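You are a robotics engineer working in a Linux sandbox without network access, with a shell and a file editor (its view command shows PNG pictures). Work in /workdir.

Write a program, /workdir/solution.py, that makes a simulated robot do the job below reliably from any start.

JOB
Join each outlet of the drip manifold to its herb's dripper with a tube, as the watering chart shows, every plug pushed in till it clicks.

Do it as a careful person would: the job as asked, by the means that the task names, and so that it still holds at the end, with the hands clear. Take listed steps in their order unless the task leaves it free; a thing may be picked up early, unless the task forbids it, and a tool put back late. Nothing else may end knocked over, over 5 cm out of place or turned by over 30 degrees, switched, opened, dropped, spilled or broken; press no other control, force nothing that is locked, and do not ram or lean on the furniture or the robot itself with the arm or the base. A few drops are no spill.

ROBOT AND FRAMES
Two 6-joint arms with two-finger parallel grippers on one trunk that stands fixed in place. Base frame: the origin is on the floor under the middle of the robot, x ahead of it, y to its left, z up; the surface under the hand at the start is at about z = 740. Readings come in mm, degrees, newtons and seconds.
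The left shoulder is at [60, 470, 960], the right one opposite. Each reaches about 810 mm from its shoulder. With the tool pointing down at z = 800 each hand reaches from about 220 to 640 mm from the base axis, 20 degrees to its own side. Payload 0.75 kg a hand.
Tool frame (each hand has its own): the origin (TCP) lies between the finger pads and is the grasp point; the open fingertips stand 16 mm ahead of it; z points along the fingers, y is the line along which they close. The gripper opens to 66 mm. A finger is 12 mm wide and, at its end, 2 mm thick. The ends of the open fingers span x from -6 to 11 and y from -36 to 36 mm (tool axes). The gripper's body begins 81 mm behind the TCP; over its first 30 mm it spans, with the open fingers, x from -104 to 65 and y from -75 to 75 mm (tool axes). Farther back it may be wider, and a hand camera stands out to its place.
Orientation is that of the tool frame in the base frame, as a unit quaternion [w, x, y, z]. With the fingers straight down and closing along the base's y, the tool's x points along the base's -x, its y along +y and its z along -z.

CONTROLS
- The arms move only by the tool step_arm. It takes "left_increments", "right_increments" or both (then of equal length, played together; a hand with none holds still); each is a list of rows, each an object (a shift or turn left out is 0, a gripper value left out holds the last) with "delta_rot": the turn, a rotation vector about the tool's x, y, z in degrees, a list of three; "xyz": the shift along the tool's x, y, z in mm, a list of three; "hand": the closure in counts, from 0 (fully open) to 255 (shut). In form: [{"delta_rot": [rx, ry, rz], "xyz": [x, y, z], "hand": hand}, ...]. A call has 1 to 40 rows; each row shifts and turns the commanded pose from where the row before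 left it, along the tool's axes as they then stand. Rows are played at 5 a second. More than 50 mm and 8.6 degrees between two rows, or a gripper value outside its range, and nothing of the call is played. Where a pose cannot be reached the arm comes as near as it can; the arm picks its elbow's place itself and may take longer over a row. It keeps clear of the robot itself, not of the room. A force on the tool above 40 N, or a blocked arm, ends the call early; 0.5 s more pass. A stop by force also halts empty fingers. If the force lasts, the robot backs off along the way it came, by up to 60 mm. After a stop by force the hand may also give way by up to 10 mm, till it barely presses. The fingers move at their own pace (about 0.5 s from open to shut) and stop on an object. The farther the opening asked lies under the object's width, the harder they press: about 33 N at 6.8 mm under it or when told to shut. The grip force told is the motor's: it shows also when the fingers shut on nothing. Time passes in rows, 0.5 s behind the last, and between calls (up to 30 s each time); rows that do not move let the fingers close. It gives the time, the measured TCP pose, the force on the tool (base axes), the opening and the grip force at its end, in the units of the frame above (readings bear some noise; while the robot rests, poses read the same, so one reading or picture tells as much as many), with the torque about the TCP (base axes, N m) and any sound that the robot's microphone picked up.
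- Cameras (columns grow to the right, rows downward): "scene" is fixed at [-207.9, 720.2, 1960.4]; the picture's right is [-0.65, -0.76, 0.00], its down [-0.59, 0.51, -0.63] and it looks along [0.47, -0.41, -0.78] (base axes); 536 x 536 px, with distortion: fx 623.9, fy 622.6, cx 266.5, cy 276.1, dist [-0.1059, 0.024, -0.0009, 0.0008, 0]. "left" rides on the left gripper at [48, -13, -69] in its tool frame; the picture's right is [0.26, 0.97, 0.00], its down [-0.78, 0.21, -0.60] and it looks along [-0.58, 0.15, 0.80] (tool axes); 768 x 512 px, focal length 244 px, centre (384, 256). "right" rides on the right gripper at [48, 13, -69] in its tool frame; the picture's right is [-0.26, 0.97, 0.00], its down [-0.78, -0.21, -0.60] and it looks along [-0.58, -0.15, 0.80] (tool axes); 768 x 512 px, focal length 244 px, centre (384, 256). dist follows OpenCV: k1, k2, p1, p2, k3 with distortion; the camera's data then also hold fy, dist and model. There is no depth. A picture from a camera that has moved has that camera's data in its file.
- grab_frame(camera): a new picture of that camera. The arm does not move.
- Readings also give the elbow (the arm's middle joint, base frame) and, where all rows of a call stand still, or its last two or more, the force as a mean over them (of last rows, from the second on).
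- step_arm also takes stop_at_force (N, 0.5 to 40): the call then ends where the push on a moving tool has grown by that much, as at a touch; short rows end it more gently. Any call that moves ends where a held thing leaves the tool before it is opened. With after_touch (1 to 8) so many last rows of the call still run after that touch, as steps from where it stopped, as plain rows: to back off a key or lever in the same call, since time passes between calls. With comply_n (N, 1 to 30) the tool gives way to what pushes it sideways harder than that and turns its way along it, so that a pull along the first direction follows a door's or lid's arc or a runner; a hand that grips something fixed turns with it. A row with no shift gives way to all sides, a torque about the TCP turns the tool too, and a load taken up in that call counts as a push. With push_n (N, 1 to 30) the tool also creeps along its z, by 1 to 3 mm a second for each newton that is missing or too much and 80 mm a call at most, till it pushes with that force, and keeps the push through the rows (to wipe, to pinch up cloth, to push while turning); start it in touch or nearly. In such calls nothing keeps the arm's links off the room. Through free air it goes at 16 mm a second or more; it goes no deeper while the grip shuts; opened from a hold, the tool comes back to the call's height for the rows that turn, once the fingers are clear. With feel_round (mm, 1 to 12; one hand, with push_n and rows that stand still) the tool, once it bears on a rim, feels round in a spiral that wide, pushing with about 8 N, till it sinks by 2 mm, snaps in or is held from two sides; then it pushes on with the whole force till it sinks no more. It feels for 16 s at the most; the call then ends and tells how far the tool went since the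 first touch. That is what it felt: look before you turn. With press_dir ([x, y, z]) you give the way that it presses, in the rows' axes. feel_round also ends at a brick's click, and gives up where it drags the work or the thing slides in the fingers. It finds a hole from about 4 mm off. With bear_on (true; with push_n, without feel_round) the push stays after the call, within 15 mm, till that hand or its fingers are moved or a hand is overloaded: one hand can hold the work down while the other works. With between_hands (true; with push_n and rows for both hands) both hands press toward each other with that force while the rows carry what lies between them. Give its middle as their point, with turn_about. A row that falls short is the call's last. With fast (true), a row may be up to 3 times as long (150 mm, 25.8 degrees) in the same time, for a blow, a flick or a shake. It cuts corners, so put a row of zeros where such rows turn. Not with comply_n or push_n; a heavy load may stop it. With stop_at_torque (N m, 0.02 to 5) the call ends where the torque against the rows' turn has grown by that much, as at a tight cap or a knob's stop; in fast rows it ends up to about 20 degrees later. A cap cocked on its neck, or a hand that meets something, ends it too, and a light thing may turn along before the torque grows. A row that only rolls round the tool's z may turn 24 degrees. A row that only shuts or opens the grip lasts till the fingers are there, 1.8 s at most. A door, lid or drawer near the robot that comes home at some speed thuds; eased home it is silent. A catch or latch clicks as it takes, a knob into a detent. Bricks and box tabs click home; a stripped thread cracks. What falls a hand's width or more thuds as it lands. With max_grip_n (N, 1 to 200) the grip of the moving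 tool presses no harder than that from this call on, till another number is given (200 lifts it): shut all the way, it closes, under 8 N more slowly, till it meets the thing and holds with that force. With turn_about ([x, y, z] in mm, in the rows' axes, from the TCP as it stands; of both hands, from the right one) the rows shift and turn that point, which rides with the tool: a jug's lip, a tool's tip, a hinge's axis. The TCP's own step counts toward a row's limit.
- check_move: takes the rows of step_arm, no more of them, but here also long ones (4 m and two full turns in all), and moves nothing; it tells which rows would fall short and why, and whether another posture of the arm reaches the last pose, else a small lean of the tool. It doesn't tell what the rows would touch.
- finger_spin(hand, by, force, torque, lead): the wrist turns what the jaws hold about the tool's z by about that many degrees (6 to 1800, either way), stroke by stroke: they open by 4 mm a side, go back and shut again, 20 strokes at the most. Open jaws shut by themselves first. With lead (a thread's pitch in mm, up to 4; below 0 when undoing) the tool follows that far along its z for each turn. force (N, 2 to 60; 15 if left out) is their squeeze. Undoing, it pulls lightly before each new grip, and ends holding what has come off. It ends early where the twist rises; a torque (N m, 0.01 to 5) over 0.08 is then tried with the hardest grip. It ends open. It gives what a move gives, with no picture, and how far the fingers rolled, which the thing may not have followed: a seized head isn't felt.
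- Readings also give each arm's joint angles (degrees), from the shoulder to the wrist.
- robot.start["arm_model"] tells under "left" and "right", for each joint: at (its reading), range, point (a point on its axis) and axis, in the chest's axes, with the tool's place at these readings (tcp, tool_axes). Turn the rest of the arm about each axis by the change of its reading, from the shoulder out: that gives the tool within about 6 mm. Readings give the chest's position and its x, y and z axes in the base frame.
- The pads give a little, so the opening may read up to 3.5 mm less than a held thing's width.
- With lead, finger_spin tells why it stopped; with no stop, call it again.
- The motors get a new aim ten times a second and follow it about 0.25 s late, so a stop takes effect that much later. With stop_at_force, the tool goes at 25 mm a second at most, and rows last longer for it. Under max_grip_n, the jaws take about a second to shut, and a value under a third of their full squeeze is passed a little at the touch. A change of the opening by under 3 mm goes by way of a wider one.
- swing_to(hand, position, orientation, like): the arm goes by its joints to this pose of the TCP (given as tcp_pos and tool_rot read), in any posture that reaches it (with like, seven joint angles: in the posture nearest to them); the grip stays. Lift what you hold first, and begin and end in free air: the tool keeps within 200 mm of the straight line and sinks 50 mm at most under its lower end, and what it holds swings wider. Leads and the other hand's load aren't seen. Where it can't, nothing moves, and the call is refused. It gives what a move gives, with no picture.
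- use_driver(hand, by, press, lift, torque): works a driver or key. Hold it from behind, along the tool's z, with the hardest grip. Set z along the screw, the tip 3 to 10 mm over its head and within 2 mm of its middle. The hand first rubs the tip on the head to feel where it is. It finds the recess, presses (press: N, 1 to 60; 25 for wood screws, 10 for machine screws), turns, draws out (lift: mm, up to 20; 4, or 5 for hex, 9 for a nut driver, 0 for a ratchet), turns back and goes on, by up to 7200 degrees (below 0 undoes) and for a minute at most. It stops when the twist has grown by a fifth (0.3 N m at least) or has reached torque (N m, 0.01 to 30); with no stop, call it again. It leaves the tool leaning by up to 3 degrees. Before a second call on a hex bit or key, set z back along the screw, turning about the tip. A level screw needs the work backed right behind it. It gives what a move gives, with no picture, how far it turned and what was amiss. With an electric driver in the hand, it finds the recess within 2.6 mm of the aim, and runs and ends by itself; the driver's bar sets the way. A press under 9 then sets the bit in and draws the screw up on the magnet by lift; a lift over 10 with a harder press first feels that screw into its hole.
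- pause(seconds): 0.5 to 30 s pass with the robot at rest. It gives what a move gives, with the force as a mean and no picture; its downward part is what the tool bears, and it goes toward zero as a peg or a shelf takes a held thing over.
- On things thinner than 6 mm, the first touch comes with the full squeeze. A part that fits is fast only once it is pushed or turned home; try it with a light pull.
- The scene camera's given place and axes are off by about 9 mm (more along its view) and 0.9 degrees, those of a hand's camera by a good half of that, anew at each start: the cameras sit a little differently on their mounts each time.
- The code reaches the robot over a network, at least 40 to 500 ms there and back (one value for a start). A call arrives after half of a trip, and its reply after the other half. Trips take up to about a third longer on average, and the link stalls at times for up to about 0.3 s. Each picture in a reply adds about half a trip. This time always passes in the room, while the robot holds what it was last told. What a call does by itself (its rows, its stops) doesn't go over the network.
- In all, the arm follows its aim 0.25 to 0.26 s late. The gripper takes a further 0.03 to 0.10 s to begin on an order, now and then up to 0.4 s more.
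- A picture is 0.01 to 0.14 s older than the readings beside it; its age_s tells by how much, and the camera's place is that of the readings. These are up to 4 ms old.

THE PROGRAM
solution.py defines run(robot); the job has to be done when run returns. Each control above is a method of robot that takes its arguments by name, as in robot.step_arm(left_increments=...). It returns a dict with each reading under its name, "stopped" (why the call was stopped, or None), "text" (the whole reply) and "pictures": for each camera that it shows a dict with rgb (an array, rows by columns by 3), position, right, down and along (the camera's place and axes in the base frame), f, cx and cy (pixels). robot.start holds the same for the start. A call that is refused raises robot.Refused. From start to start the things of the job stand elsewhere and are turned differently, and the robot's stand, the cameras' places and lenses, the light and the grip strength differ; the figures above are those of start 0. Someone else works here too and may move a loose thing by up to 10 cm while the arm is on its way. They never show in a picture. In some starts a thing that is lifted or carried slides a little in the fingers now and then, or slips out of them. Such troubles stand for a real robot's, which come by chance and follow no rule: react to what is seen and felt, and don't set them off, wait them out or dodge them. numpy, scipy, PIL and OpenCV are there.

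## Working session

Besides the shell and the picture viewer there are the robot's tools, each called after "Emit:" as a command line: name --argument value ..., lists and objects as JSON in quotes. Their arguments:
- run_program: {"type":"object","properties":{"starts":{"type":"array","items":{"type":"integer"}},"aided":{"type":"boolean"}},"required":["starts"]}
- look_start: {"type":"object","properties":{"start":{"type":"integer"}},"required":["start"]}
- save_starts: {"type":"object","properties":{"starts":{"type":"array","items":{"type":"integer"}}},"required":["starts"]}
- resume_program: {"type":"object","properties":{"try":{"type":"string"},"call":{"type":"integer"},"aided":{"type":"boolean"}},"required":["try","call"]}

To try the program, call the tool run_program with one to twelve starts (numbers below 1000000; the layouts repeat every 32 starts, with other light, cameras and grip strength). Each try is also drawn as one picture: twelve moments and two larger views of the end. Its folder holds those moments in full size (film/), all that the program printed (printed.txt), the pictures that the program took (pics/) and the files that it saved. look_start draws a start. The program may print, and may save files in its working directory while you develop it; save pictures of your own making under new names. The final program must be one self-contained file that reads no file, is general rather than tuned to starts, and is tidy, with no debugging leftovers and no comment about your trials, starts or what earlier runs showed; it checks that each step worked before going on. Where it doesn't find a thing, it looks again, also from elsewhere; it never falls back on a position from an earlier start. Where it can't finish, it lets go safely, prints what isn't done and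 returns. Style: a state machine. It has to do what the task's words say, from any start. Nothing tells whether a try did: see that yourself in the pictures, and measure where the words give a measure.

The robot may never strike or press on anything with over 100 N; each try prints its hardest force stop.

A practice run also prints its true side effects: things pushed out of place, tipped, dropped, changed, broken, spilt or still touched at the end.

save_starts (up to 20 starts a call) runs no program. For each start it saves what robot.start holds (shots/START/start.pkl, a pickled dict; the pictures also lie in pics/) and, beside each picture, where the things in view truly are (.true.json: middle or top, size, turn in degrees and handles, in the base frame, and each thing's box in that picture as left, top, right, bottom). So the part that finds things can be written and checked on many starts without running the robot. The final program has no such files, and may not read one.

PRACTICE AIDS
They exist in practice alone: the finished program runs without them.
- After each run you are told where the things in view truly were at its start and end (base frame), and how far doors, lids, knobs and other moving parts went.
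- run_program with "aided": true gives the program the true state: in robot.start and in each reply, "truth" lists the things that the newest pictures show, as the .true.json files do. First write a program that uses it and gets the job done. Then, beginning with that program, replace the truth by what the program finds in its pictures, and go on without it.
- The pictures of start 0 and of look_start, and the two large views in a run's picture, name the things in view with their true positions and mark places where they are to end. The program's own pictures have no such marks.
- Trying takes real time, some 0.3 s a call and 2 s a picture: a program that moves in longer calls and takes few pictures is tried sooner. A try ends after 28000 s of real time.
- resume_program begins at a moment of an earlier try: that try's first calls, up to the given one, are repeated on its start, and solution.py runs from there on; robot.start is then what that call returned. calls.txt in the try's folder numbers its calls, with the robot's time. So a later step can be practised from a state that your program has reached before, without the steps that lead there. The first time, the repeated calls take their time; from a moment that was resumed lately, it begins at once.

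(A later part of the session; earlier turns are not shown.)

```bash
cd /workdir/dev; cat src/e_plugs.py src/g_tubes.py
```

```text
# ------------------------------------------------------------------------------------- plugs

PLUG_RADIUS, PLUG_LENGTH = 7.0, 24.0
STEM_LENGTH, BOOT_LENGTH, TUBE_RADIUS = 10.0, 8.0, 3.0
GRIP_POINT = np.array([PAD_MIDDLE, 0, 4.0])


@dataclass
class Plug:
    """The middle of a plug's orange body, and the direction from its tube to its stem."""
    middle: np.ndarray
    axis: np.ndarray
    quality: float = 1.0

    def along(self, distance):
        return self.middle + distance * self.axis

    @property
    def pitch(self):
        """Of a plug in the tool frame: the pitch of the fingers at which it stands upright."""
        return float(np.degrees(np.arctan2(self.axis[0], self.axis[2])))

    def seen_from(self, position, axes):
        return Plug(axes.T @ (self.middle - position), axes.T @ self.axis, self.quality)

    def between_pads(self):
        """Of a plug in the tool frame: as it sits once the fingers have shut on it."""
        return Plug(self.middle * [1, 0, 1], unit(self.axis * [1, 0, 1]))

    def carried_by(self, position, axes):
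        return Plug(position + axes @ self.middle, axes @ self.axis, self.quality)


def vividness(rgb):
    """How pure an orange this is. Glare makes the plugs paler, and overexposure a pale yellow."""
    level = rgb[..., 0]
    chroma, clipped = level - rgb[..., 2], ramp(level, 238, 252)
    hue = (rgb[..., 1] - rgb[..., 2]) / np.maximum(chroma, 1)
    purity = (chroma - 18 * clipped) / (np.minimum(level, 180) + 12 - 125 * clipped)
    return (np.clip(purity, 0, 0.8) * ramp(level, 18, 34)
            * ramp(hue, 0.26, 0.36) * ramp(hue - 0.8 * clipped, 0.72, 0.62))


def orange(rgb):
    return ramp(vividness(rgb), 0.3, 0.48)


def darkness(image):
    """How much darker than their surroundings the narrow things in a flattened picture are."""
    grey = cv2.GaussianBlur(image.mean(2), (0, 0), 1)
    return 1 - grey / (cv2.morphologyEx(grey, cv2.MORPH_CLOSE, np.ones((21, 21))) + 1)


def orange_spots(picture, least, floors=(0.39,)):
    """The pixels of each patch that is more vivid than one of the floors."""
    image, spots = vividness(cv2.GaussianBlur(picture.rgb, (0, 0), 0.8)), []
    for floor in floors:
        mask = (image > floor).astype(np.uint8)
        for operation in (cv2.MORPH_CLOSE, cv2.MORPH_OPEN):
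            mask = cv2.morphologyEx(mask, operation, np.ones((3, 3), np.uint8))
        _, labels, stats, _ = cv2.connectedComponentsWithStats(mask, connectivity=4)
        spots += [np.argwhere(labels[y:y + h, x:x + w] == i)[:, ::-1] + [x, y]
                  for i, (x, y, w, h, area) in enumerate(stats) if i and area >= least]
    return spots


def body_outline(plug, picture):
    """Pixels along the outline of the plug's orange: side, stem end, side, tube end.

    An end face that does not face down shines grey when seen at a low angle, and is then left out.
    """
    sight = picture.position - plug.middle
    height = sight @ plug.axis
    toward = sight - height * plug.axis
    grazing = np.arccos(min(PLUG_RADIUS / norm(toward), 0.9))
    toward = unit(toward)
    aside = np.cross(plug.axis, toward)
    half, line, arc = PLUG_LENGTH / 2, np.linspace(-0.85, 0.85, 9), np.linspace(-0.8, 0.8, 9)

    def rim(end):
        faces_camera = height * end > half + 0.3 * norm(sight) * (end * plug.axis[2] > -0.4)
        return np.pi - arc * (np.pi - grazing) if faces_camera else arc * grazing

    angles = np.r_[np.full(9, -grazing), rim(1), np.full(9, grazing), rim(-1)[::-1]]
    heights = half * np.r_[line, np.ones(9), -line, -np.ones(9)]
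    return picture.project(plug.middle + heights[:, None] * plug.axis + PLUG_RADIUS
                           * (np.cos(angles)[:, None] * toward + np.sin(angles)[:, None] * aside))


def body_edges(plug, picture, window, blocked):
    """Where the orange ends, across each pixel of the outline: edges, normals and weights.

    Where it fades out slowly, that is glare on the plug and counts for little.
    """
    outline = body_outline(plug, picture)
    normals = unit(np.gradient(outline.reshape(4, 9, 2), axis=1).reshape(-1, 2)[:, ::-1] * [1, -1])
    normals *= np.sign(((outline - outline.mean(0)) * normals).sum(1))[:, None]
    steps = np.arange(-window - 3, window + 3.01, 0.5)
    colours = sample(picture.rgb, outline[:, None] + steps[:, None] * normals[:, None])
    likeness = ramp(vividness(colours), 0.15, 0.65)
    places = np.arange(6, len(steps) - 6)
    drop = sum(likeness[:, places - k] - likeness[:, places + k] for k in (1, 2, 4, 6)) / 4
    change = np.linalg.norm(colours[:, places + 1] - colours[:, places - 1], axis=2)
    best = (drop * (change + 10) * (1 - 0.2 * np.abs(steps[places]) / window)).argmax(1)
    each = np.arange(len(outline))
    near = colours[each[:, None], places[best][:, None] + np.arange(-5, 6)]
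    contrast = near[:, 0] - near[:, -1]
    inside = ((near - near[:, -1:]) * contrast[:, None]).sum(2) / ((contrast ** 2).sum(1) + 1)[:, None]
    offset = steps[places[best]] + 0.5 * (np.clip(inside, 0, 1).sum(1) - 5.5)
    edges = outline + offset[:, None] * normals
    across = sample(picture.rgb, edges[:, None] + np.array([-3, -1, 1, 3])[:, None] * normals[:, None])
    sharpness = (np.linalg.norm(across[:, 2] - across[:, 1], axis=1)
                 / (np.linalg.norm(across[:, 3] - across[:, 0], axis=1) + 1))
    paler = across[:, 3].min(1) > across[:, 0].min(1) + 40
    glare = paler * ramp(sharpness, 0.62, 0.45)
    return edges, normals, (ramp(drop[each, best], 0.15, 0.4) * (1 - 0.9 * glare)
                            * picture.shows(edges, blocked, 1))


def fit_plug(guess, pictures, stiffness, windows=(6, 3, 2), blocked=(1, -1)):
    """The pose of the plug that best explains its outline in the pictures.

    stiffness(plug) gives further residuals for what is known beforehand; blocked names the
    fingers that can hide the plug. The quality is the share of the outline that was found.
    """
    first = unit(np.cross(guess.axis, np.eye(3)[np.abs(guess.axis).argmin()]))
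    leans = np.radians([first, np.cross(guess.axis, first)])

    def posed(values):
        return Plug(guess.middle + values[:3], unit(guess.axis + values[3:] @ leans))

    values = np.zeros(5)
    for window in windows:
        found = [body_edges(posed(values), picture, window, blocked) for picture in pictures]

        def residuals(trial):
            plug = posed(trial)
            return np.concatenate([2 * weights * ((body_outline(plug, picture) - edges) * normals).sum(1)
                                   for picture, (edges, normals, weights) in zip(pictures, found)]
                                  + [stiffness(plug)])

        fit = least_squares(residuals, values, loss="soft_l1", max_nfev=15, xtol=1e-3, ftol=1e-3)
        values = fit.x
    weights = np.concatenate([weights for _, _, weights in found])
    plug = posed(values)
    slack = max(2.5, 1.4 * pictures[0].focal / norm(plug.middle - pictures[0].position))
    plug.quality = float(((weights > 0.5) & (np.abs(fit.fun[:len(weights)]) < slack)).mean())
    return plug


def lying_plugs(picture, around, reach):
    """Rough poses of the level plug bodies near a place; each may point either way."""
    half = int(reach) + 22
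    origin = around - [half, half, 0]
    image, shown = picture.flatten(origin, [1, 0, 0], [0, 1, 0], 2 * half + 1, 2 * half + 1)
    colour = cv2.morphologyEx(orange(image) * shown.astype(np.float32), cv2.MORPH_CLOSE, np.ones((3, 3)))
    y, x = np.mgrid[-22:23, -22:23]
    azimuths, scores = np.arange(0, 180, 10), []
    for cos, sin, _ in map(heading, azimuths):
        along, aside = np.abs(x * cos + y * sin), np.abs(y * cos - x * sin)
        body, ends, sides = (part / part.sum() for part in ((along < 12) & (aside < 6.5),
                                                            (np.abs(along - 18) < 3) & (aside < 6),
                                                            (along < 12) & (np.abs(aside - 9.5) < 1.5)))
        scores.append(cv2.filter2D(colour, -1, body - 0.6 * ends - 0.5 * sides))
    score, best = np.max(scores, 0), np.argmax(scores, 0)
    peaks = np.argwhere((score > 0.45) & (score == cv2.dilate(score, np.ones((13, 13)))))
    return [Plug(origin + [x, y, 0], heading(azimuths[best[y, x]]), score[y, x]) for y, x in peaks]


def tube_likeness(picture, plug):
    """How unbroken a dark line leaves the plug at its tube end."""
    aside = unit(np.cross(plug.middle - picture.position, plug.axis))
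    image, _ = picture.flatten(plug.middle - 25 * aside, -plug.axis, aside, 60, 51)
    along = np.arange(16.0, 44.0)
    lines = [np.c_[along, 25 + shift + slope * (along - 12) + bend * (along - 12) ** 2]
             for shift in (-1, 0, 1) for slope in (-0.15, 0, 0.15) for bend in np.linspace(-0.008, 0.008, 7)]
    dark = sample(darkness(image), np.array(lines))
    return (dark.mean(1) + dark[:, :7].mean(1) + np.percentile(dark, 10, axis=1)).max() / 3


def plugs_on_table(picture, around=None, reach=np.inf):
    """The plugs that lie on the table; if a place is given, those within reach of it."""
    height = TABLE_Z + PLUG_RADIUS
    guesses, plugs = [], []
    for pixels in orange_spots(picture, 15):
        points = picture.at_height(pixels, height)
        middle, size = points.mean(0), np.ptp(points, axis=0).max()
        if (size < 80 and norm(middle - picture.position) < 480
                and (around is None or norm(middle - around) < reach + size / 2)):
            guesses += lying_plugs(picture, middle, size / 2)
    for guess in sorted(guesses, key=lambda guess: -guess.quality):
        if all(norm(guess.middle - plug.middle) > 12 for plug in plugs):
            body = fit_plug(guess, [picture], lambda plug: [2 * (plug.middle[2] - height),
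                                                            80 * plug.axis[2]], (4, 3, 2))
            behind, ahead = (tube_likeness(picture, Plug(body.middle, way * body.axis)) for way in (1, -1))
            if body.quality > 0.45 and max(behind, ahead) > 0.25:
                sureness = ramp(abs(behind - ahead), -0.05, 0.15)
                plugs.append(Plug(body.middle, body.axis * (1 if behind > ahead else -1),
                                  body.quality * sureness))
    return plugs


def plugs_in_air(picture, expected, reach):
    """The plugs within reach of the expected one that point about as it does, the likeliest first."""
    plugs = []
    for pixels in orange_spots(picture, 60, (0.39, 0.6)):
        rays = picture.ray(pixels)
        sight = unit(rays.mean(0))
        endwise = sight @ expected.axis
        sidewise = (1 - endwise ** 2) ** 0.5
        longest = np.linalg.eigh(np.cov(rays.T))[1][:, -1]
        distance = (PLUG_LENGTH * sidewise + 1.2 * PLUG_RADIUS * abs(endwise)) / np.ptp(rays @ longest)
        axis = endwise * sight + sidewise * longest * np.sign(longest @ expected.axis)
        guess = Plug(picture.position + distance * sight,
                     axis if angle_between(axis, expected.axis) < 70 else expected.axis)
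        if norm(guess.middle - expected.middle) < reach + 0.25 * distance:
            plug = fit_plug(guess, [picture], lambda plug: 6 * (plug.axis - expected.axis))
            if plug.quality > 0.42 and norm(plug.middle - expected.middle) < reach:
                plugs.append(plug)
    return sorted(plugs, key=lambda plug: norm(plug.middle - expected.middle) / reach - 3 * plug.quality)


def sight_plug(arm, expected, reach):
    """A view of the hanging plug: the place of the camera, and the plug as seen from there."""
    for _ in range(2):
        picture = arm.look()
        found = plugs_in_air(picture, expected, reach)
        if found:
            return picture.position, found[0]
        arm.rest(1)
    raise Setback("the hanging plug is not seen")


def still_plug(arm, expected, reach):
    """The hanging plug once it has stopped swinging."""
    before = None
    for _ in range(10):
        picture = arm.look()
        plug = next(iter(plugs_in_air(picture, expected, reach)), None)
        if plug and before and angle_between(plug.middle - picture.position, before.middle - picture.position) < 0.6:
            return plug
        before = plug
        arm.rest(0.5 if plug else 2)
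    raise Setback("the hanging plug does not come to rest")


def merged(views):
    """One plug from several views, the nearest last; each tells far more across its line of sight than along it."""
    def blend(vectors, trust):
        sights = [unit(plug.middle - camera) for camera, plug in views]
        weights = [np.eye(3) - (1 - trust) * np.outer(sight, sight) for sight in sights]
        weights[-1] *= 4
        return np.linalg.solve(sum(weights), sum(map(np.matmul, weights, vectors)))

    return Plug(blend([plug.middle for _, plug in views], 0.025),
                unit(blend([plug.axis for _, plug in views], 0.08)))


def plug_in_hand(picture, expected):
    """The pose in the tool frame of the plug between the shut fingers; it may have slid or turned."""
    pose = picture.tool_position, picture.tool_axes
    near_finger = (1 if picture.arm.mount[0][1] > 0 else -1,)

    def fitted(guess, windows, trust):
        def flat_between_pads(plug):
            own = plug.seen_from(*pose)
            return np.r_[5 * own.middle[1], 150 * own.axis[1], 60 * trust * (own.axis - guess.axis),
                         trust * (own.middle - guess.middle)]

        return fit_plug(guess.carried_by(*pose), [picture], flat_between_pads, windows,
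                        near_finger).seen_from(*pose)

    plug = fitted(expected, (5, 3, 2), 0.25)
    if min(plug.quality, expected.quality) < 0.45:
        moved = max((fitted(Plug(GRIP_POINT + about_y(pivot) @ (expected.along(slide) - GRIP_POINT),
                                 about_y(pivot) @ expected.axis), (10, 5, 3, 2), 0.1)
                     for pivot in (0, 22, -22, 44, -44) for slide in (0, -7, 7)), key=lambda plug: plug.quality)
        plug = moved if moved.quality > plug.quality + 0.05 else plug
    if plug.quality < 0.35:
        raise Setback("the plug is not clearly seen between the fingers")
    if norm(plug.middle - expected.middle) < 2.5 and angle_between(plug.axis, expected.axis) < 6:
        return Plug((plug.middle + expected.middle) / 2, unit(plug.axis + expected.axis), plug.quality)
    return plug


# ------------------------------------------------------------------------- room for the hands

HAND_BOXES = (((-35, -75, -135), (35, 75, -70)), ((-111, -38, -135), (-35, 38, -81)),
              ((35, -37, -108), (74, 37, -54)), ((-40, -40, -240), (40, 40, -135)))
HAND_BODY = np.vstack([list(product(*(np.linspace(low, high, (high - low) // 25 + 2) for low, high in zip(*box))))
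                       for box in HAND_BOXES])
FINGER_THICKNESSES = ((16, 2), (0, 7), (-20, 20), (-30, 30), (-40, 38), (-60, 45))
LEAST_HAND_GAP, LEAST_FINGER_GAP = 18.0, 5.0


def hand_points(pose, opening):
    """Points all over the hand at this pose: body, bracket, camera and wrist, then the fingers."""
    fingers = [[PAD_MIDDLE + edge * (5 + 0.25 * (FINGER_TIP - z)), side * (opening / 2 + outward * thickness), z]
               for z, thickness in FINGER_THICKNESSES for edge, side, outward in product((-1, 1), (-1, 1), (0, 0.5, 1))]
    return pose[0] + np.vstack([HAND_BODY, fingers]) @ pose[1].T


def has_room(arm, pose, opening, partner_pose=None):
    """Whether the hand gets to this pose with ease and stays clear of the other hand there."""
    if not arm.reaches_easily(*pose):
        return False
    gaps = cdist(hand_points(pose, opening), hand_points(partner_pose or arm.partner.pose, arm.partner.opening))
    gaps[len(HAND_BODY):, len(HAND_BODY):] += LEAST_HAND_GAP - LEAST_FINGER_GAP
    return gaps.min() > LEAST_HAND_GAP


class Obstacles:
    """The boxes on the table that a hand has to keep clear of."""

    def __init__(self, rows, chart_stand):
        self.boxes = []
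        for row in rows:
            axes = about_z(row.azimuth + 90)
            for ahead, behind, half_length, top in row.bulk:
                self.boxes.append((np.r_[row.middle, 0], axes, [-ahead, -half_length, TABLE_Z],
                                   [behind, half_length, top]))
        self.boxes.append((np.r_[chart_stand[:2], TABLE_Z], about_z(chart_stand[2]) @ about_y(CHART_LEAN),
                           [0, -405, 0], [120, 20, 310]))

    def clearance(self, points):
        gaps = []
        for origin, axes, low, high in self.boxes:
            own = (points - origin) @ axes
            gaps.append(np.linalg.norm(own - np.clip(own, low, high), axis=1).min())
        return min(gaps)


# ---------------------------------------------------------------------------- picking up tubes

TRACE_STEP, TRACE_START, TRACE_END = 4.0, 20.0, 132.0
TAILS = np.arange(-TRACE_STEP, TRACE_END + 1, TRACE_STEP)
PLUG_TAIL, BEST_TAIL, LONGEST_GOOD_TAIL = 4.0, 56.0, 74.0


@dataclass
class Pick:
    """A way to grip a lying plug or its tube; tail is how far behind the plug's middle."""
    plug: Plug
    point: np.ndarray
    axes: np.ndarray
    opening: float
    tail: float
    cost: float

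    @property
    def by_plug(self):
        return self.tail == PLUG_TAIL

    def pose(self, gap):
        """The tool pose at which the fingertips are this far short of the table."""
        tips = np.array([finger_outline(self.opening / 2, side)[::2] for side in (1, -1)]) @ self.axes[2]
        position = self.point - PAD_MIDDLE * self.axes[:, 0]
        height = position[2] + tips.min() - TABLE_Z
        return position - (height / self.axes[2, 2] + gap) * self.axes[:, 2], self.axes

    def viewing_pose(self, gap):
        """A pose on the way down from which the camera sees the plug as well."""
        position, axes = self.pose(gap)
        return position + max(self.tail - BEST_TAIL, 0) * self.plug.axis, axes

    def load(self, pose):
        """The plug in the tool frame once the fingers have shut at this pose."""
        if not self.by_plug:
            return hanging_by_tube(self.tail)
        return self.plug.seen_from(*pose).between_pads()


def hanging_by_tube(tail):
    """The plug in the tool frame when its tube is held, which sets itself square to the fingers."""
    return Plug(np.array([PAD_MIDDLE + tail, 0, FINGER_TIP - 5]), np.array([1.0, 0, 0]))


def darkest_path(ridge, start):
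    """The gently bending path, setting out to the right, that keeps best to the ridge."""
    paths = (start + np.c_[np.zeros(7), np.arange(-3, 4)])[:, None]
    courses, scores = np.zeros(7), -0.02 * np.arange(-3, 4) ** 2
    bends = np.radians(np.arange(-12, 13, 3))
    for _ in range(int((TRACE_END - TRACE_START) / TRACE_STEP)):
        courses = (courses[:, None] + bends).ravel()
        paths = np.repeat(paths, len(bends), 0)
        ends = paths[:, -1] + TRACE_STEP * np.c_[np.cos(courses), np.sin(courses)]
        scores = (scores[:, None] - 5 * bends ** 2).ravel() + sample(ridge, ends)
        order = np.argsort(-scores)
        cells = np.round(np.c_[ends, 15 * courses])[order]
        kept = order[np.sort(np.unique(cells, axis=0, return_index=True)[1])[:120]]
        paths, courses, scores = np.concatenate([paths, ends[:, None]], 1)[kept], courses[kept], scores[kept]
    return paths[0]


def trace_tube(picture, plug):
    """Follows a tube over the table: for each of TAILS its place, direction and the room beside it."""
    frame = np.array([-plug.axis, np.cross(UP, -plug.axis)])
    centre = np.array([40, 130])
    origin = plug.middle - (PLUG_RADIUS - TUBE_RADIUS) * UP - centre @ frame
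    image, shown = picture.flatten(origin, *frame, int(TRACE_END) + 65, 2 * centre[1])
    dark = darkness(image)
    ridge = np.where(shown, cv2.GaussianBlur(ramp(dark, 0.15, 0.75), (0, 0), 1.3), 0.2).astype(np.float32)
    stuff = (np.maximum(ramp(dark, 0.35, 0.55), orange(image)) * shown).astype(np.float32)
    outline = np.vstack([body_outline(Plug(plug.along(shift), plug.axis), picture) for shift in (0, -BOOT_LENGTH)])
    own = cv2.convexHull(np.round((picture.at_height(outline, origin[2]) - origin) @ frame.T).astype(np.int32))
    cv2.polylines(cv2.fillConvexPoly(stuff, own, 0), [own], True, 0, 6)

    on_plug = TAILS < TRACE_START
    path = np.vstack([centre + TAILS[on_plug, None] * [1, 0], darkest_path(ridge, centre + [TRACE_START, 0])])
    tangents = unit(np.gradient(cv2.blur(path, (1, 5), borderType=cv2.BORDER_REPLICATE), axis=0))
    offsets = np.arange(6.0, 24.0)
    beside = path[:, None, None] + (np.array([offsets, -offsets])[..., None]
                                    * (tangents[:, ::-1] * [1, -1])[:, None, None])
    crowded = (sample(stuff, beside) > 0.5).any(1)
    room = np.where(crowded.any(1), offsets[crowded.argmax(1)], offsets[-1])
    room[(sample(ridge, path) < 0.4) & (TAILS > TRACE_START + 8)] = 0
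    points = origin + path @ frame
    points[on_plug, 2] = plug.middle[2]
    return points, tangents @ frame, room


def ways_to_pick(picture, plug):
    """All ways to grip this plug or its tube for which the fingers have room on the table."""
    points, tangents, room = trace_tube(picture, plug)
    beside, nearby = (cv2.erode(room[:, None], np.ones((length, 1)))[:, 0] for length in (5, 13))
    picks = []
    for point, tangent, tail, free, unmixed in zip(points, tangents, TAILS, beside, nearby):
        if tail == PLUG_TAIL and free >= 14:
            cost, pitches, rolls = max(20 - free, 0) / 3, (-25, -28, -20, -15, 0, 15, 30), (0, -12, 12)
            opening = np.clip(free + 8, 22, 30)
        elif 44 <= tail <= TRACE_END - 10 and free >= 8:
            cost = abs(tail - BEST_TAIL) / 25 + max(17 - free, 0) / 6 + max(17 - unmixed, 0) / 6
            pitches, rolls, opening = (0, 12, -15, 24, 36), (0, -10, 10, -20, 20), np.clip(free + 4, 13, 24)
        else:
            continue
        for pitch, roll in product(pitches, rolls):
            axes = about_z(azimuth_of(tangent)) @ turn([roll, 0, 0]) @ pointing(0, pitch)
            picks.append(Pick(plug, point, axes, opening, tail,
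                              cost + abs(pitch - pitches[0]) / 25 + abs(roll) / 8 + 4 * (1 - plug.quality)))
    return picks


def can_pick(arm, pick, obstacles):
    down, above = pick.pose(0), pick.viewing_pose(90)
    return (arm.reaches_easily(*down) and arm.reaches(*above) and arm.reaches(*pick.pose(40))
            and obstacles.clearance(np.vstack([hand_points(down, pick.opening), hand_points(above, FULL_OPENING)])) > 6)


def is_gone(picture, plug):
    """Whether the place of a plug is in plain view and shows no orange."""
    pixels = picture.project(plug.middle + np.array(list(product((-8, 0, 8), (-8, 0, 8), (0,)))))
    return picture.shows(pixels).all() and orange(sample(picture.rgb, pixels)).max() < 0.5


def shut_on(arm, pick):
    """Sets the fingers down astride the plug or tube and shuts them; an arched tube is felt for higher up."""
    arm.open_to(pick.opening)
    arm.settle(*pick.pose(15), tolerance=1.5)
    narrowed = 2 * (PLUG_RADIUS if pick.by_plug else TUBE_RADIUS) + 4
    for opening in (narrowed, 0) if abs(pick.axes[2, 1]) > 0.1 else (0,):
        arm.move(replace(pick, opening=arm.opening).pose(-2.5), step=4, touching=True, stop_at_force=20)
        arm.relax()
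        arm.open_to(opening)
    for gap in (14, 28):
        if arm.opening < TUBE_OPENING[0] and not pick.by_plug:
            arm.open_to(pick.opening)
            arm.move(pick.pose(gap), step=10)
            arm.open_to(0)
    arm.load, arm.by_plug = pick.load(arm.pose), pick.by_plug
```

```bash
cd /workdir/dev; cat src/c_picture.py src/d_sockets.py src/h_rows.py
```

```text
# ---------------------------------------------------------------------------------- pictures

TABLE_SHADE = (1.0, 0.95, 0.895)


def camera_axes(camera):
    left, _, right = np.linalg.svd(np.array([camera["right"], camera["down"], camera["along"]]).T)
    return left @ right


def sample(image, pixels):
    """Bilinear samples of the image at an array of (column, row) pairs."""
    flat = np.asarray(pixels, np.float32).reshape(-1, 2)
    padded = np.zeros((-(-len(flat) // 512) * 512, 2), np.float32)
    padded[:len(flat)] = flat
    values = cv2.remap(image, padded.reshape(-1, 512, 2), None, cv2.INTER_LINEAR,
                       borderMode=cv2.BORDER_REPLICATE)
    return values.reshape(len(padded), -1)[:len(flat)].reshape(pixels.shape[:-1] + image.shape[2:])


def ramp(value, low, high):
    return np.clip((value - low) / (high - low), 0, 1)


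def balanced(rgb, gains):
    """The colours with these gains applied; what was overexposed stays so."""
    return np.minimum(rgb * np.maximum(gains, ramp(rgb, 0, 252)), 255)


def finger_outline(half_opening, side):
    """Tool-frame corners of a finger's end, each followed by a point up its edge."""
    return np.array([[7.7, 0, FINGER_TIP], [13.0, 11.3, -10], [-2.6, 0, FINGER_TIP],
                     [-10.7, 1.9, -10]]) * [1, side, 1] + [0, side * half_opening, 0]


class Picture:
    """A hand camera's picture, with the joint readings at which it was taken."""

    def __init__(self, arm, camera):
        self.arm, self.joints, self.opening = arm, arm.joints.copy(), arm.opening
        self.rgb = balanced(np.asarray(camera["rgb"], np.float32), arm.colour_gains)
        self.focal, self.centre = float(camera["f"]), np.array([camera["cx"], camera["cy"]], float)
        self.size = np.array(self.rgb.shape[1::-1])
        self.place()

    def place(self):
        """Works out the camera's pose from the arm's present calibration."""
        self.tool_position, self.tool_axes = self.arm.true_pose(self.joints)
        self.position = self.tool_position + self.tool_axes @ self.arm.mount[0]
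        self.axes = self.tool_axes @ self.arm.mount[1]

    def pixels(self, in_camera):
        return in_camera[..., :2] / np.maximum(in_camera[..., 2:], 1) * self.focal + self.centre

    def project(self, points):
        return self.pixels((points - self.position) @ self.axes)

    def ray(self, pixels):
        flat = (np.asarray(pixels, float) - self.centre) / self.focal
        return unit(np.concatenate([flat, np.ones(flat.shape[:-1] + (1,))], -1) @ self.axes.T)

    def at_height(self, pixels, height):
        ray = self.ray(pixels)
        return self.position + ray * (height - self.position[2]) / np.minimum(ray[..., 2:], -1e-3)

    def finger_mask(self, sides=(1, -1)):
        """Where the hand's own fingers are in the picture."""
        mask = np.zeros(self.rgb.shape[:2], np.uint8)
        for side in sides:
            tip, outer, far_tip, inner = finger_outline(self.opening / 2, side)
            corners = np.array([tip, far_tip, tip + 2.3 * (outer - tip),
                                far_tip + 3.2 * (inner - far_tip),
                                tip + [12, side * 45, -60], tip + [0, side * 45, -85]])
            hull = cv2.convexHull(self.project(self.tool_position + corners @ self.tool_axes.T)
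                                  .astype(np.float32))
            cv2.fillConvexPoly(mask, np.round(hull).astype(np.int32), 1)
        return mask

    def shows(self, pixels, sides=(1, -1), margin=2):
        inside = ((pixels > margin) & (pixels < self.size - 1 - margin)).all(-1)
        fingers = cv2.dilate(self.finger_mask(sides), np.ones((2 * margin + 1,) * 2, np.uint8))
        return inside & (sample(fingers.astype(np.float32), pixels) < 0.5)

    def flatten(self, origin, across, down, columns, rows):
        """The picture of a plane, sampled from origin in steps across and down; and its mask."""
        grid = (origin + np.arange(columns)[None, :, None] * np.asarray(across, float)
                + np.arange(rows)[:, None, None] * np.asarray(down, float))
        pixels = self.project(grid)
        return sample(self.rgb, pixels), self.shows(pixels)


def calibrate_colours(arm, pictures):
    """Takes out the camera's colour cast, going by pictures that mostly show the table."""
    colours = np.vstack([picture.rgb[::4, ::4].reshape(-1, 3) for picture in pictures])
    lit = colours[((colours / arm.colour_gains).max(1) < 250)
                  & (colours.min(1) > 0.6 * np.percentile(colours.min(1), 75))]
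    gains = (TABLE_SHADE / np.median(lit / lit[:, :1], 0)).astype(np.float32)
    arm.colour_gains = arm.colour_gains * gains
    for picture in pictures:
        picture.rgb = balanced(picture.rgb, gains)


def calibrate_mount(arm, pictures):
    """Finds the camera's place on the hand from the outline of the open finger ends.

    The fingers are the only part that is grey in all pictures; that gives their rough outline.
    In the first two pictures they stand dark against the table, which gives the fine one.
    """
    warmest = np.max([cv2.GaussianBlur(picture.rgb[..., 0] - picture.rgb[..., 2], (0, 0), 1)
                      for picture in pictures], 0)
    coloured = np.clip(8 * warmest, 0, 200)
    brightest = np.max([picture.rgb.max(2) for picture in pictures[:2]], 0)
    project = pictures[0].pixels
    told_position, told_axes = arm.told_mount
    points, normals = [], []
    for side in (1, -1):
        corners = finger_outline(pictures[0].opening / 2, side)
        flat = project((corners - told_position) @ told_axes)
        for a, b, steps in ((0, 2, np.linspace(0.2, 0.8, 6)), (0, 1, np.linspace(0.15, 1, 10)),
                            (2, 3, np.linspace(0.1, 1, 10))):
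            normal = unit(flat[b] - flat[a])[::-1] * [1, -1]
            normal *= np.sign((flat[a] - flat.mean(0)) @ normal)
            points.append(corners[a] + steps[:, None] * (corners[b] - corners[a]))
            normals.append(np.tile(normal, (len(steps), 1)))
    points, normals = np.vstack(points), np.vstack(normals)

    def outline(error):
        return project((points - told_position - error[:3]) @ (turn(error[3:]) @ told_axes))

    shifts = np.stack(np.meshgrid(*[np.arange(-16.5, 17, 1.5)] * 3), -1).reshape(-1, 3)
    guesses = project((points - told_position - shifts[:, None]) @ told_axes)
    soft = cv2.GaussianBlur(coloured, (0, 0), 2)
    contrast = (sample(soft, guesses + 4 * normals) - sample(soft, guesses - 4 * normals)).mean(1)
    error = np.r_[shifts[contrast.argmax()], np.zeros(3)]
    for image, window in ((coloured, 5), (brightest, 4), (brightest, 2.5)):
        steps = np.arange(-window, window + 0.01, 0.25)
        scan = outline(error)[:, None] + steps[:, None] * normals[:, None]
        rise = sample(image, scan + normals[:, None]) - sample(image, scan - normals[:, None])
        edges, clear = scan[np.arange(len(scan)), rise.argmax(1)], rise.max(1) > 15
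        fit = least_squares(lambda e: np.r_[2 * clear * ((outline(e) - edges) * normals).sum(1),
                                            e / [5, 5, 5, 0.35, 0.35, 0.35]], error, loss="soft_l1")
        error = fit.x
    if (clear & (np.abs(fit.fun[:len(clear)]) < 2)).mean() < 0.7:
        raise Setback(f"the {arm.side} finger ends do not stand out in the pictures")
    arm.mount = (told_position + error[:3], turn(error[3:]) @ told_axes)


# ----------------------------------------------------------------------------------- sockets

SOCKET_RADIUS, HOLE_RADIUS = 9.0, 3.6
WORK_MIDDLE, WORK_REACH = (490.0, 70.0), (170.0, 340.0)


@dataclass(eq=False)
class Row:
    """Six sockets in a line, from left to right.

    bulk lists the boxes that make up what bears them: how far each goes ahead of the line and
    behind it, half its length, and its top. slants are the angles from square at which a hand
    may come, the best first; pitches bound its pitch, and finger_room is how far it may open
    there. taken holds the numbers of the plugged sockets.
    """
    name: str
    spacing: float
    height: float
    colour: object
    bulk: tuple
    slants: tuple
    pitches: tuple
    finger_room: float
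    middle: np.ndarray = None
    azimuth: float = -90.0
    taken: set = field(default_factory=set)

    def sockets(self):
        steps = (np.arange(6) - 2.5) * self.spacing
        return np.r_[self.middle, self.height] + steps[:, None] * heading(self.azimuth)

    def lay_along(self, tops):
        self.middle, self.azimuth = tops.mean(0)[:2], azimuth_of(tops[-1] - tops[0])


def shades(rgb):
    """How far green lies under red, and blue under green, as shares of red."""
    red = rgb[..., 0] + 12
    return (rgb[..., 0] - rgb[..., 1]) / red, (rgb[..., 1] - rgb[..., 2]) / red


def brass(rgb):
    redder, yellower = shades(rgb)
    return ramp(yellower, 0.15, 0.35) * ramp(redder, -0.04, 0.03) * ramp(redder, 0.4, 0.3)


def red(rgb):
    redder, yellower = shades(rgb)
    return ramp(redder, 0.2, 0.4) * ramp(yellower, 0.14, 0.07)


def outlet_row():
    return Row("outlet", 34.0, 789.0, brass, ((48, 28, 137, 775), (9, 9, 95, 820)),
               tuple(range(0, 61, 5)), (25, 78), 27.0)


def dripper_row():
    return Row("dripper", 72.0, 819.0, red, ((22, 80, 227, 803), (9, 9, 190, 850), (-20, 75, 210, 880)),
               (60, 65, 55, 70, 50, 45), (30, 63), 36.0)


def ring_score(image, shown, step):
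    """For each place of a flattened picture, how well its edges follow circles around it."""
    image = cv2.GaussianBlur(image, (0, 0), 0.45 / step)
    across, down = (cv2.Sobel(image, cv2.CV_32F, *order, scale=1 / (8 * step))
                    for order in ((1, 0), (0, 1)))
    strength = (across ** 2 + down ** 2).sum(2) + 15 ** 2
    double_cos = (across ** 2 - down ** 2).sum(2) / strength * shown
    double_sin = 2 * (across * down).sum(2) / strength * shown
    reach = int((SOCKET_RADIUS + 2) / step)
    y, x = np.mgrid[-reach:reach + 1, -reach:reach + 1] * step
    bands = [np.exp(-0.5 * ((np.hypot(x, y) - radius) / 0.6) ** 2)
             for radius in (HOLE_RADIUS, SOCKET_RADIUS)]
    kernel = sum(band / band.sum() for band in bands) / len(bands)
    twice = 2 * np.arctan2(y, x)
    return (cv2.filter2D(double_cos.astype(np.float32), -1, kernel * np.cos(twice))
            + cv2.filter2D(double_sin.astype(np.float32), -1, kernel * np.sin(twice)))


def find_sockets(picture, row, around, reach, step=1.0):
    """Tops of such sockets within reach (along x and y) of a place, the clearest first."""
    margin = SOCKET_RADIUS + 4
    columns, rows = (2 * int((r + margin) / step) + 1 for r in reach)
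    origin = np.array([around[0] - columns // 2 * step, around[1] - rows // 2 * step, row.height])
    image, shown = picture.flatten(origin, [step, 0, 0], [0, step, 0], columns, rows)
    tinted = cv2.blur(row.colour(image) * shown.astype(np.float32), (int(26 / step) | 1,) * 2)
    score = ring_score(image, shown, step) * (tinted > 0.03)
    peaks = (score == cv2.dilate(score, np.ones((int(15 / step) | 1,) * 2))) & (score > 0.3)
    edge = int(margin / step)
    found = []
    for y, x in np.argwhere(peaks[edge:-edge, edge:-edge]) + edge:
        trim = [(line[0] - line[2]) / (2 * (line[0] - 2 * line[1] + line[2]) - 1e-9)
                for line in (score[y, x - 1:x + 2], score[y - 1:y + 2, x])]
        found.append((float(score[y, x]), origin + step * np.array([x + trim[0], y + trim[1], 0])))
    return sorted(found, key=lambda hit: -hit[0])


def whole_row(pictures, row):
    """The clearest six tops that stand evenly spaced from left to right, or None."""
    hits = [hit for picture in pictures for hit in find_sockets(picture, row, WORK_MIDDLE, WORK_REACH)
            if hit[0] > 0.4]
    places = np.array([place for _, place in hits])
    best, best_score = None, 6 * 0.5
    for first in places:
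        for last in places:
            span = last - first
            if abs(norm(span) / (5 * row.spacing) - 1) > 0.16 or span[1] > -0.6 * norm(span):
                continue
            gaps = np.linalg.norm(first + np.linspace(0, 1, 6)[:, None, None] * span - places, axis=2)
            score = sum(hits[i][0] for i in gaps.argmin(1))
            if gaps.min(1).max() < 0.28 * row.spacing and score > best_score:
                best, best_score = places[gaps.argmin(1)], score
    return best


def sightings(picture, row, tolerance, step=0.7):
    """The row's sockets that are seen near their places, as pairs of number and pixel."""
    seen = []
    tops = row.sockets()
    for number in np.flatnonzero(picture.shows(picture.project(tops), margin=8)):
        if unit(picture.position - tops[number])[2] > 0.42:
            hits = find_sockets(picture, row, tops[number], (tolerance, tolerance), step)
            if hits and hits[0][0] > 0.45:
                seen.append((number, picture.project(hits[0][1])))
    return seen


def adjust(arms, rows, pictures, seen):
    """Fits the joints' offsets and the rows' poses to what was seen; gives the misses in px."""
    seen = [(picture, row, [n for n, _ in pairs], np.array([pixel for _, pixel in pairs]))
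            for picture, row, pairs in seen if pairs]
    spread = np.tile([1.0, 0.3, 0.3, 2.5, 2.5, 2.5, 0.6, 0.6, 0.6], len(arms))

    def misses(values):
        for arm, own in zip(arms, values[:len(spread)].reshape(len(arms), -1)):
            arm.offsets, arm.tool_shift = own[:6].copy(), own[6:].copy()
        for row, own in zip(rows, values[len(spread):].reshape(-1, 3)):
            row.middle, row.azimuth = own[:2].copy(), own[2]
        for picture in pictures:
            picture.place()
        return np.concatenate([(picture.project(row.sockets()[numbers]) - pixels).ravel()
                               for picture, row, numbers, pixels in seen])

    start = np.concatenate([np.r_[arm.offsets, arm.tool_shift] for arm in arms]
                           + [np.r_[row.middle, row.azimuth] for row in rows])
    fit = least_squares(lambda v: np.r_[misses(v), v[:len(spread)] / spread], start, loss="soft_l1")
    return np.linalg.norm(misses(fit.x).reshape(-1, 2), axis=1)


def calibrate_joints(arms, outlets, drippers, pictures):
    """Finds the rows, and the offsets of the joints with which all pictures agree on them.

    The outlets stand so close that only pictures of all six tell at first which is which.
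    """
    seen = []
    for picture in pictures:
        picture.place()
        six = whole_row([picture], outlets)
        if six is not None:
            outlets.lay_along(six)
            seen.append((picture, outlets, list(enumerate(picture.project(six)))))
    if not seen:
        raise Setback("the outlets are not all in sight")
    adjust(arms, [outlets], pictures, seen)
    six = whole_row(pictures, drippers)
    if six is None:
        raise Setback("the drippers are not all in sight")
    drippers.lay_along(six)
    for tolerance in (30, 30, 14, 8, 4):
        distinct = [row for row in (outlets, drippers) if row.spacing > 2 * tolerance]
        seen = ([entry for entry in seen if entry[1] not in distinct]
                + [(picture, row, sightings(picture, row, tolerance)) for picture in pictures for row in distinct])
        misses = adjust(arms, [outlets, drippers], pictures, seen)
    for arm in arms:
        if sum(len(pairs) for picture, _, pairs in seen if picture.arm is arm) < 14:
            raise Setback(f"the {arm.side} camera has seen too few sockets")
    if np.percentile(misses, 80) > 2.5:
        raise Setback("the pictures of the sockets disagree")


# --------------------------------------------------------------------- keeping track of a row

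SEAT_HEIGHT = PLUG_LENGTH / 2
BLOCK_HALF_LENGTH, BLOCK_TOP = 107.0, 775.0


def green(rgb):
    return ramp((rgb[..., 1] - rgb[..., 0]) / (rgb[..., 1] + 12), 0.08, 0.2)


def block_fit(picture):
    """A measure of how well a pose of the manifold suits the ends of its green block in the picture."""
    greenness = (2 * green(cv2.GaussianBlur(picture.rgb, (0, 0), 1)) - 1) * (1 - picture.finger_mask())
    ends = np.array([[end * (BLOCK_HALF_LENGTH + beyond), -ahead, BLOCK_TOP] for end in (-1, 1)
                     for beyond in (-28, -21, -14, -7, 7, 14, 21, 28) for ahead in (0, 12, 22, 32)])
    on_block = np.sign(BLOCK_HALF_LENGTH - np.abs(ends[:, 0]))

    def fit(middle, azimuth):
        pixels = picture.project(np.r_[middle, 0] + ends @ about_z(azimuth).T)
        inside = ((pixels > 0) & (pixels < picture.size - 1)).all(1)
        return 5 * (sample(greenness, pixels) * on_block * inside).mean()

    return fit


def follow_row(pictures, row, further_fits=()):
    """Moves the row to where the pictures show its sockets, free or plugged."""
    steps = (np.arange(6) - 2.5) * row.spacing
    free = [top[:2] for picture in pictures
            for score, top in find_sockets(picture, row, row.middle, (150, 130 + steps[-1])) if score > 0.35]
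    plugged = [picture.at_height(pixels.mean(0), row.height + SEAT_HEIGHT)[:2]
               for picture in pictures for pixels in orange_spots(picture, 60)]
    marks = [np.reshape(plugged if number in row.taken else free, (-1, 2)) for number in range(6)]
    slack = np.array([10.0 if number in row.taken else 5.0 for number in range(6)])

    def agreement(middle, azimuth):
        tops = middle + steps[:, None] * heading(azimuth)[:2]
        gaps = np.array([np.linalg.norm(own - top, axis=1).min(initial=99) for own, top in zip(marks, tops)])
        return (ramp(gaps / slack, 2, 0.6).sum() + sum(fit(middle, azimuth) for fit in further_fits)
                - 0.6 * ramp(norm(middle - row.middle), 8, 24) - abs(azimuth - row.azimuth) / 60)

    poses = [(row.middle, row.azimuth)]
    for first, second in combinations(range(6), 2):
        for a, b in product(marks[first], marks[second]):
            azimuth = azimuth_of(b - a)
            if abs(norm(b - a) - (steps[second] - steps[first])) < 8 and abs(azimuth + 90) < 50:
                middle = (a + b - (steps[first] + steps[second]) * heading(azimuth)[:2]) / 2
                poses.append((middle, azimuth))
    scores = np.array([agreement(*pose) for pose in poses])
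    best = 0 if scores[0] > scores.max() - 0.4 else scores.argmax()
    rival = max((score for score, (middle, _) in zip(scores, poses) if norm(middle - poses[best][0]) > 20),
                default=0)
    if scores[best] < max(3.5, rival + 0.8):
        raise Setback(f"the {row.name}s are not clearly in sight")
    row.middle, row.azimuth = poses[best]


def socket_top(pictures, row, expected, tolerance):
    """The top of the free socket near the expected place, from the pictures that show it."""
    seen = []
    for picture in pictures:
        hits = find_sockets(picture, row, expected, (tolerance, tolerance), 0.5)
        if hits and hits[0][0] > 0.32:
            seen.append((picture, picture.project(hits[0][1])))
    if not seen or seen[-1][0] is not pictures[-1]:
        raise Moved(f"the {row.name} is not where it was")
    return least_squares(lambda top: np.r_[np.concatenate([picture.project(top) - pixel
                                                           for picture, pixel in seen]),
                                           1.2 * (top[2] - row.height)], expected, loss="soft_l1").x


def sits_in(picture, top):
    """Whether the picture shows a plug pushed fully into the socket that has this top."""
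    seated = Plug(top + SEAT_HEIGHT * UP, -UP)
    plug = fit_plug(seated, [picture], lambda plug: np.r_[0.4 * (plug.middle - seated.middle)[:2],
                                                          60 * plug.axis[:2]], (5, 3, 2))
    return plug.quality > 0.5 and norm(plug.middle - seated.middle) < 5
```

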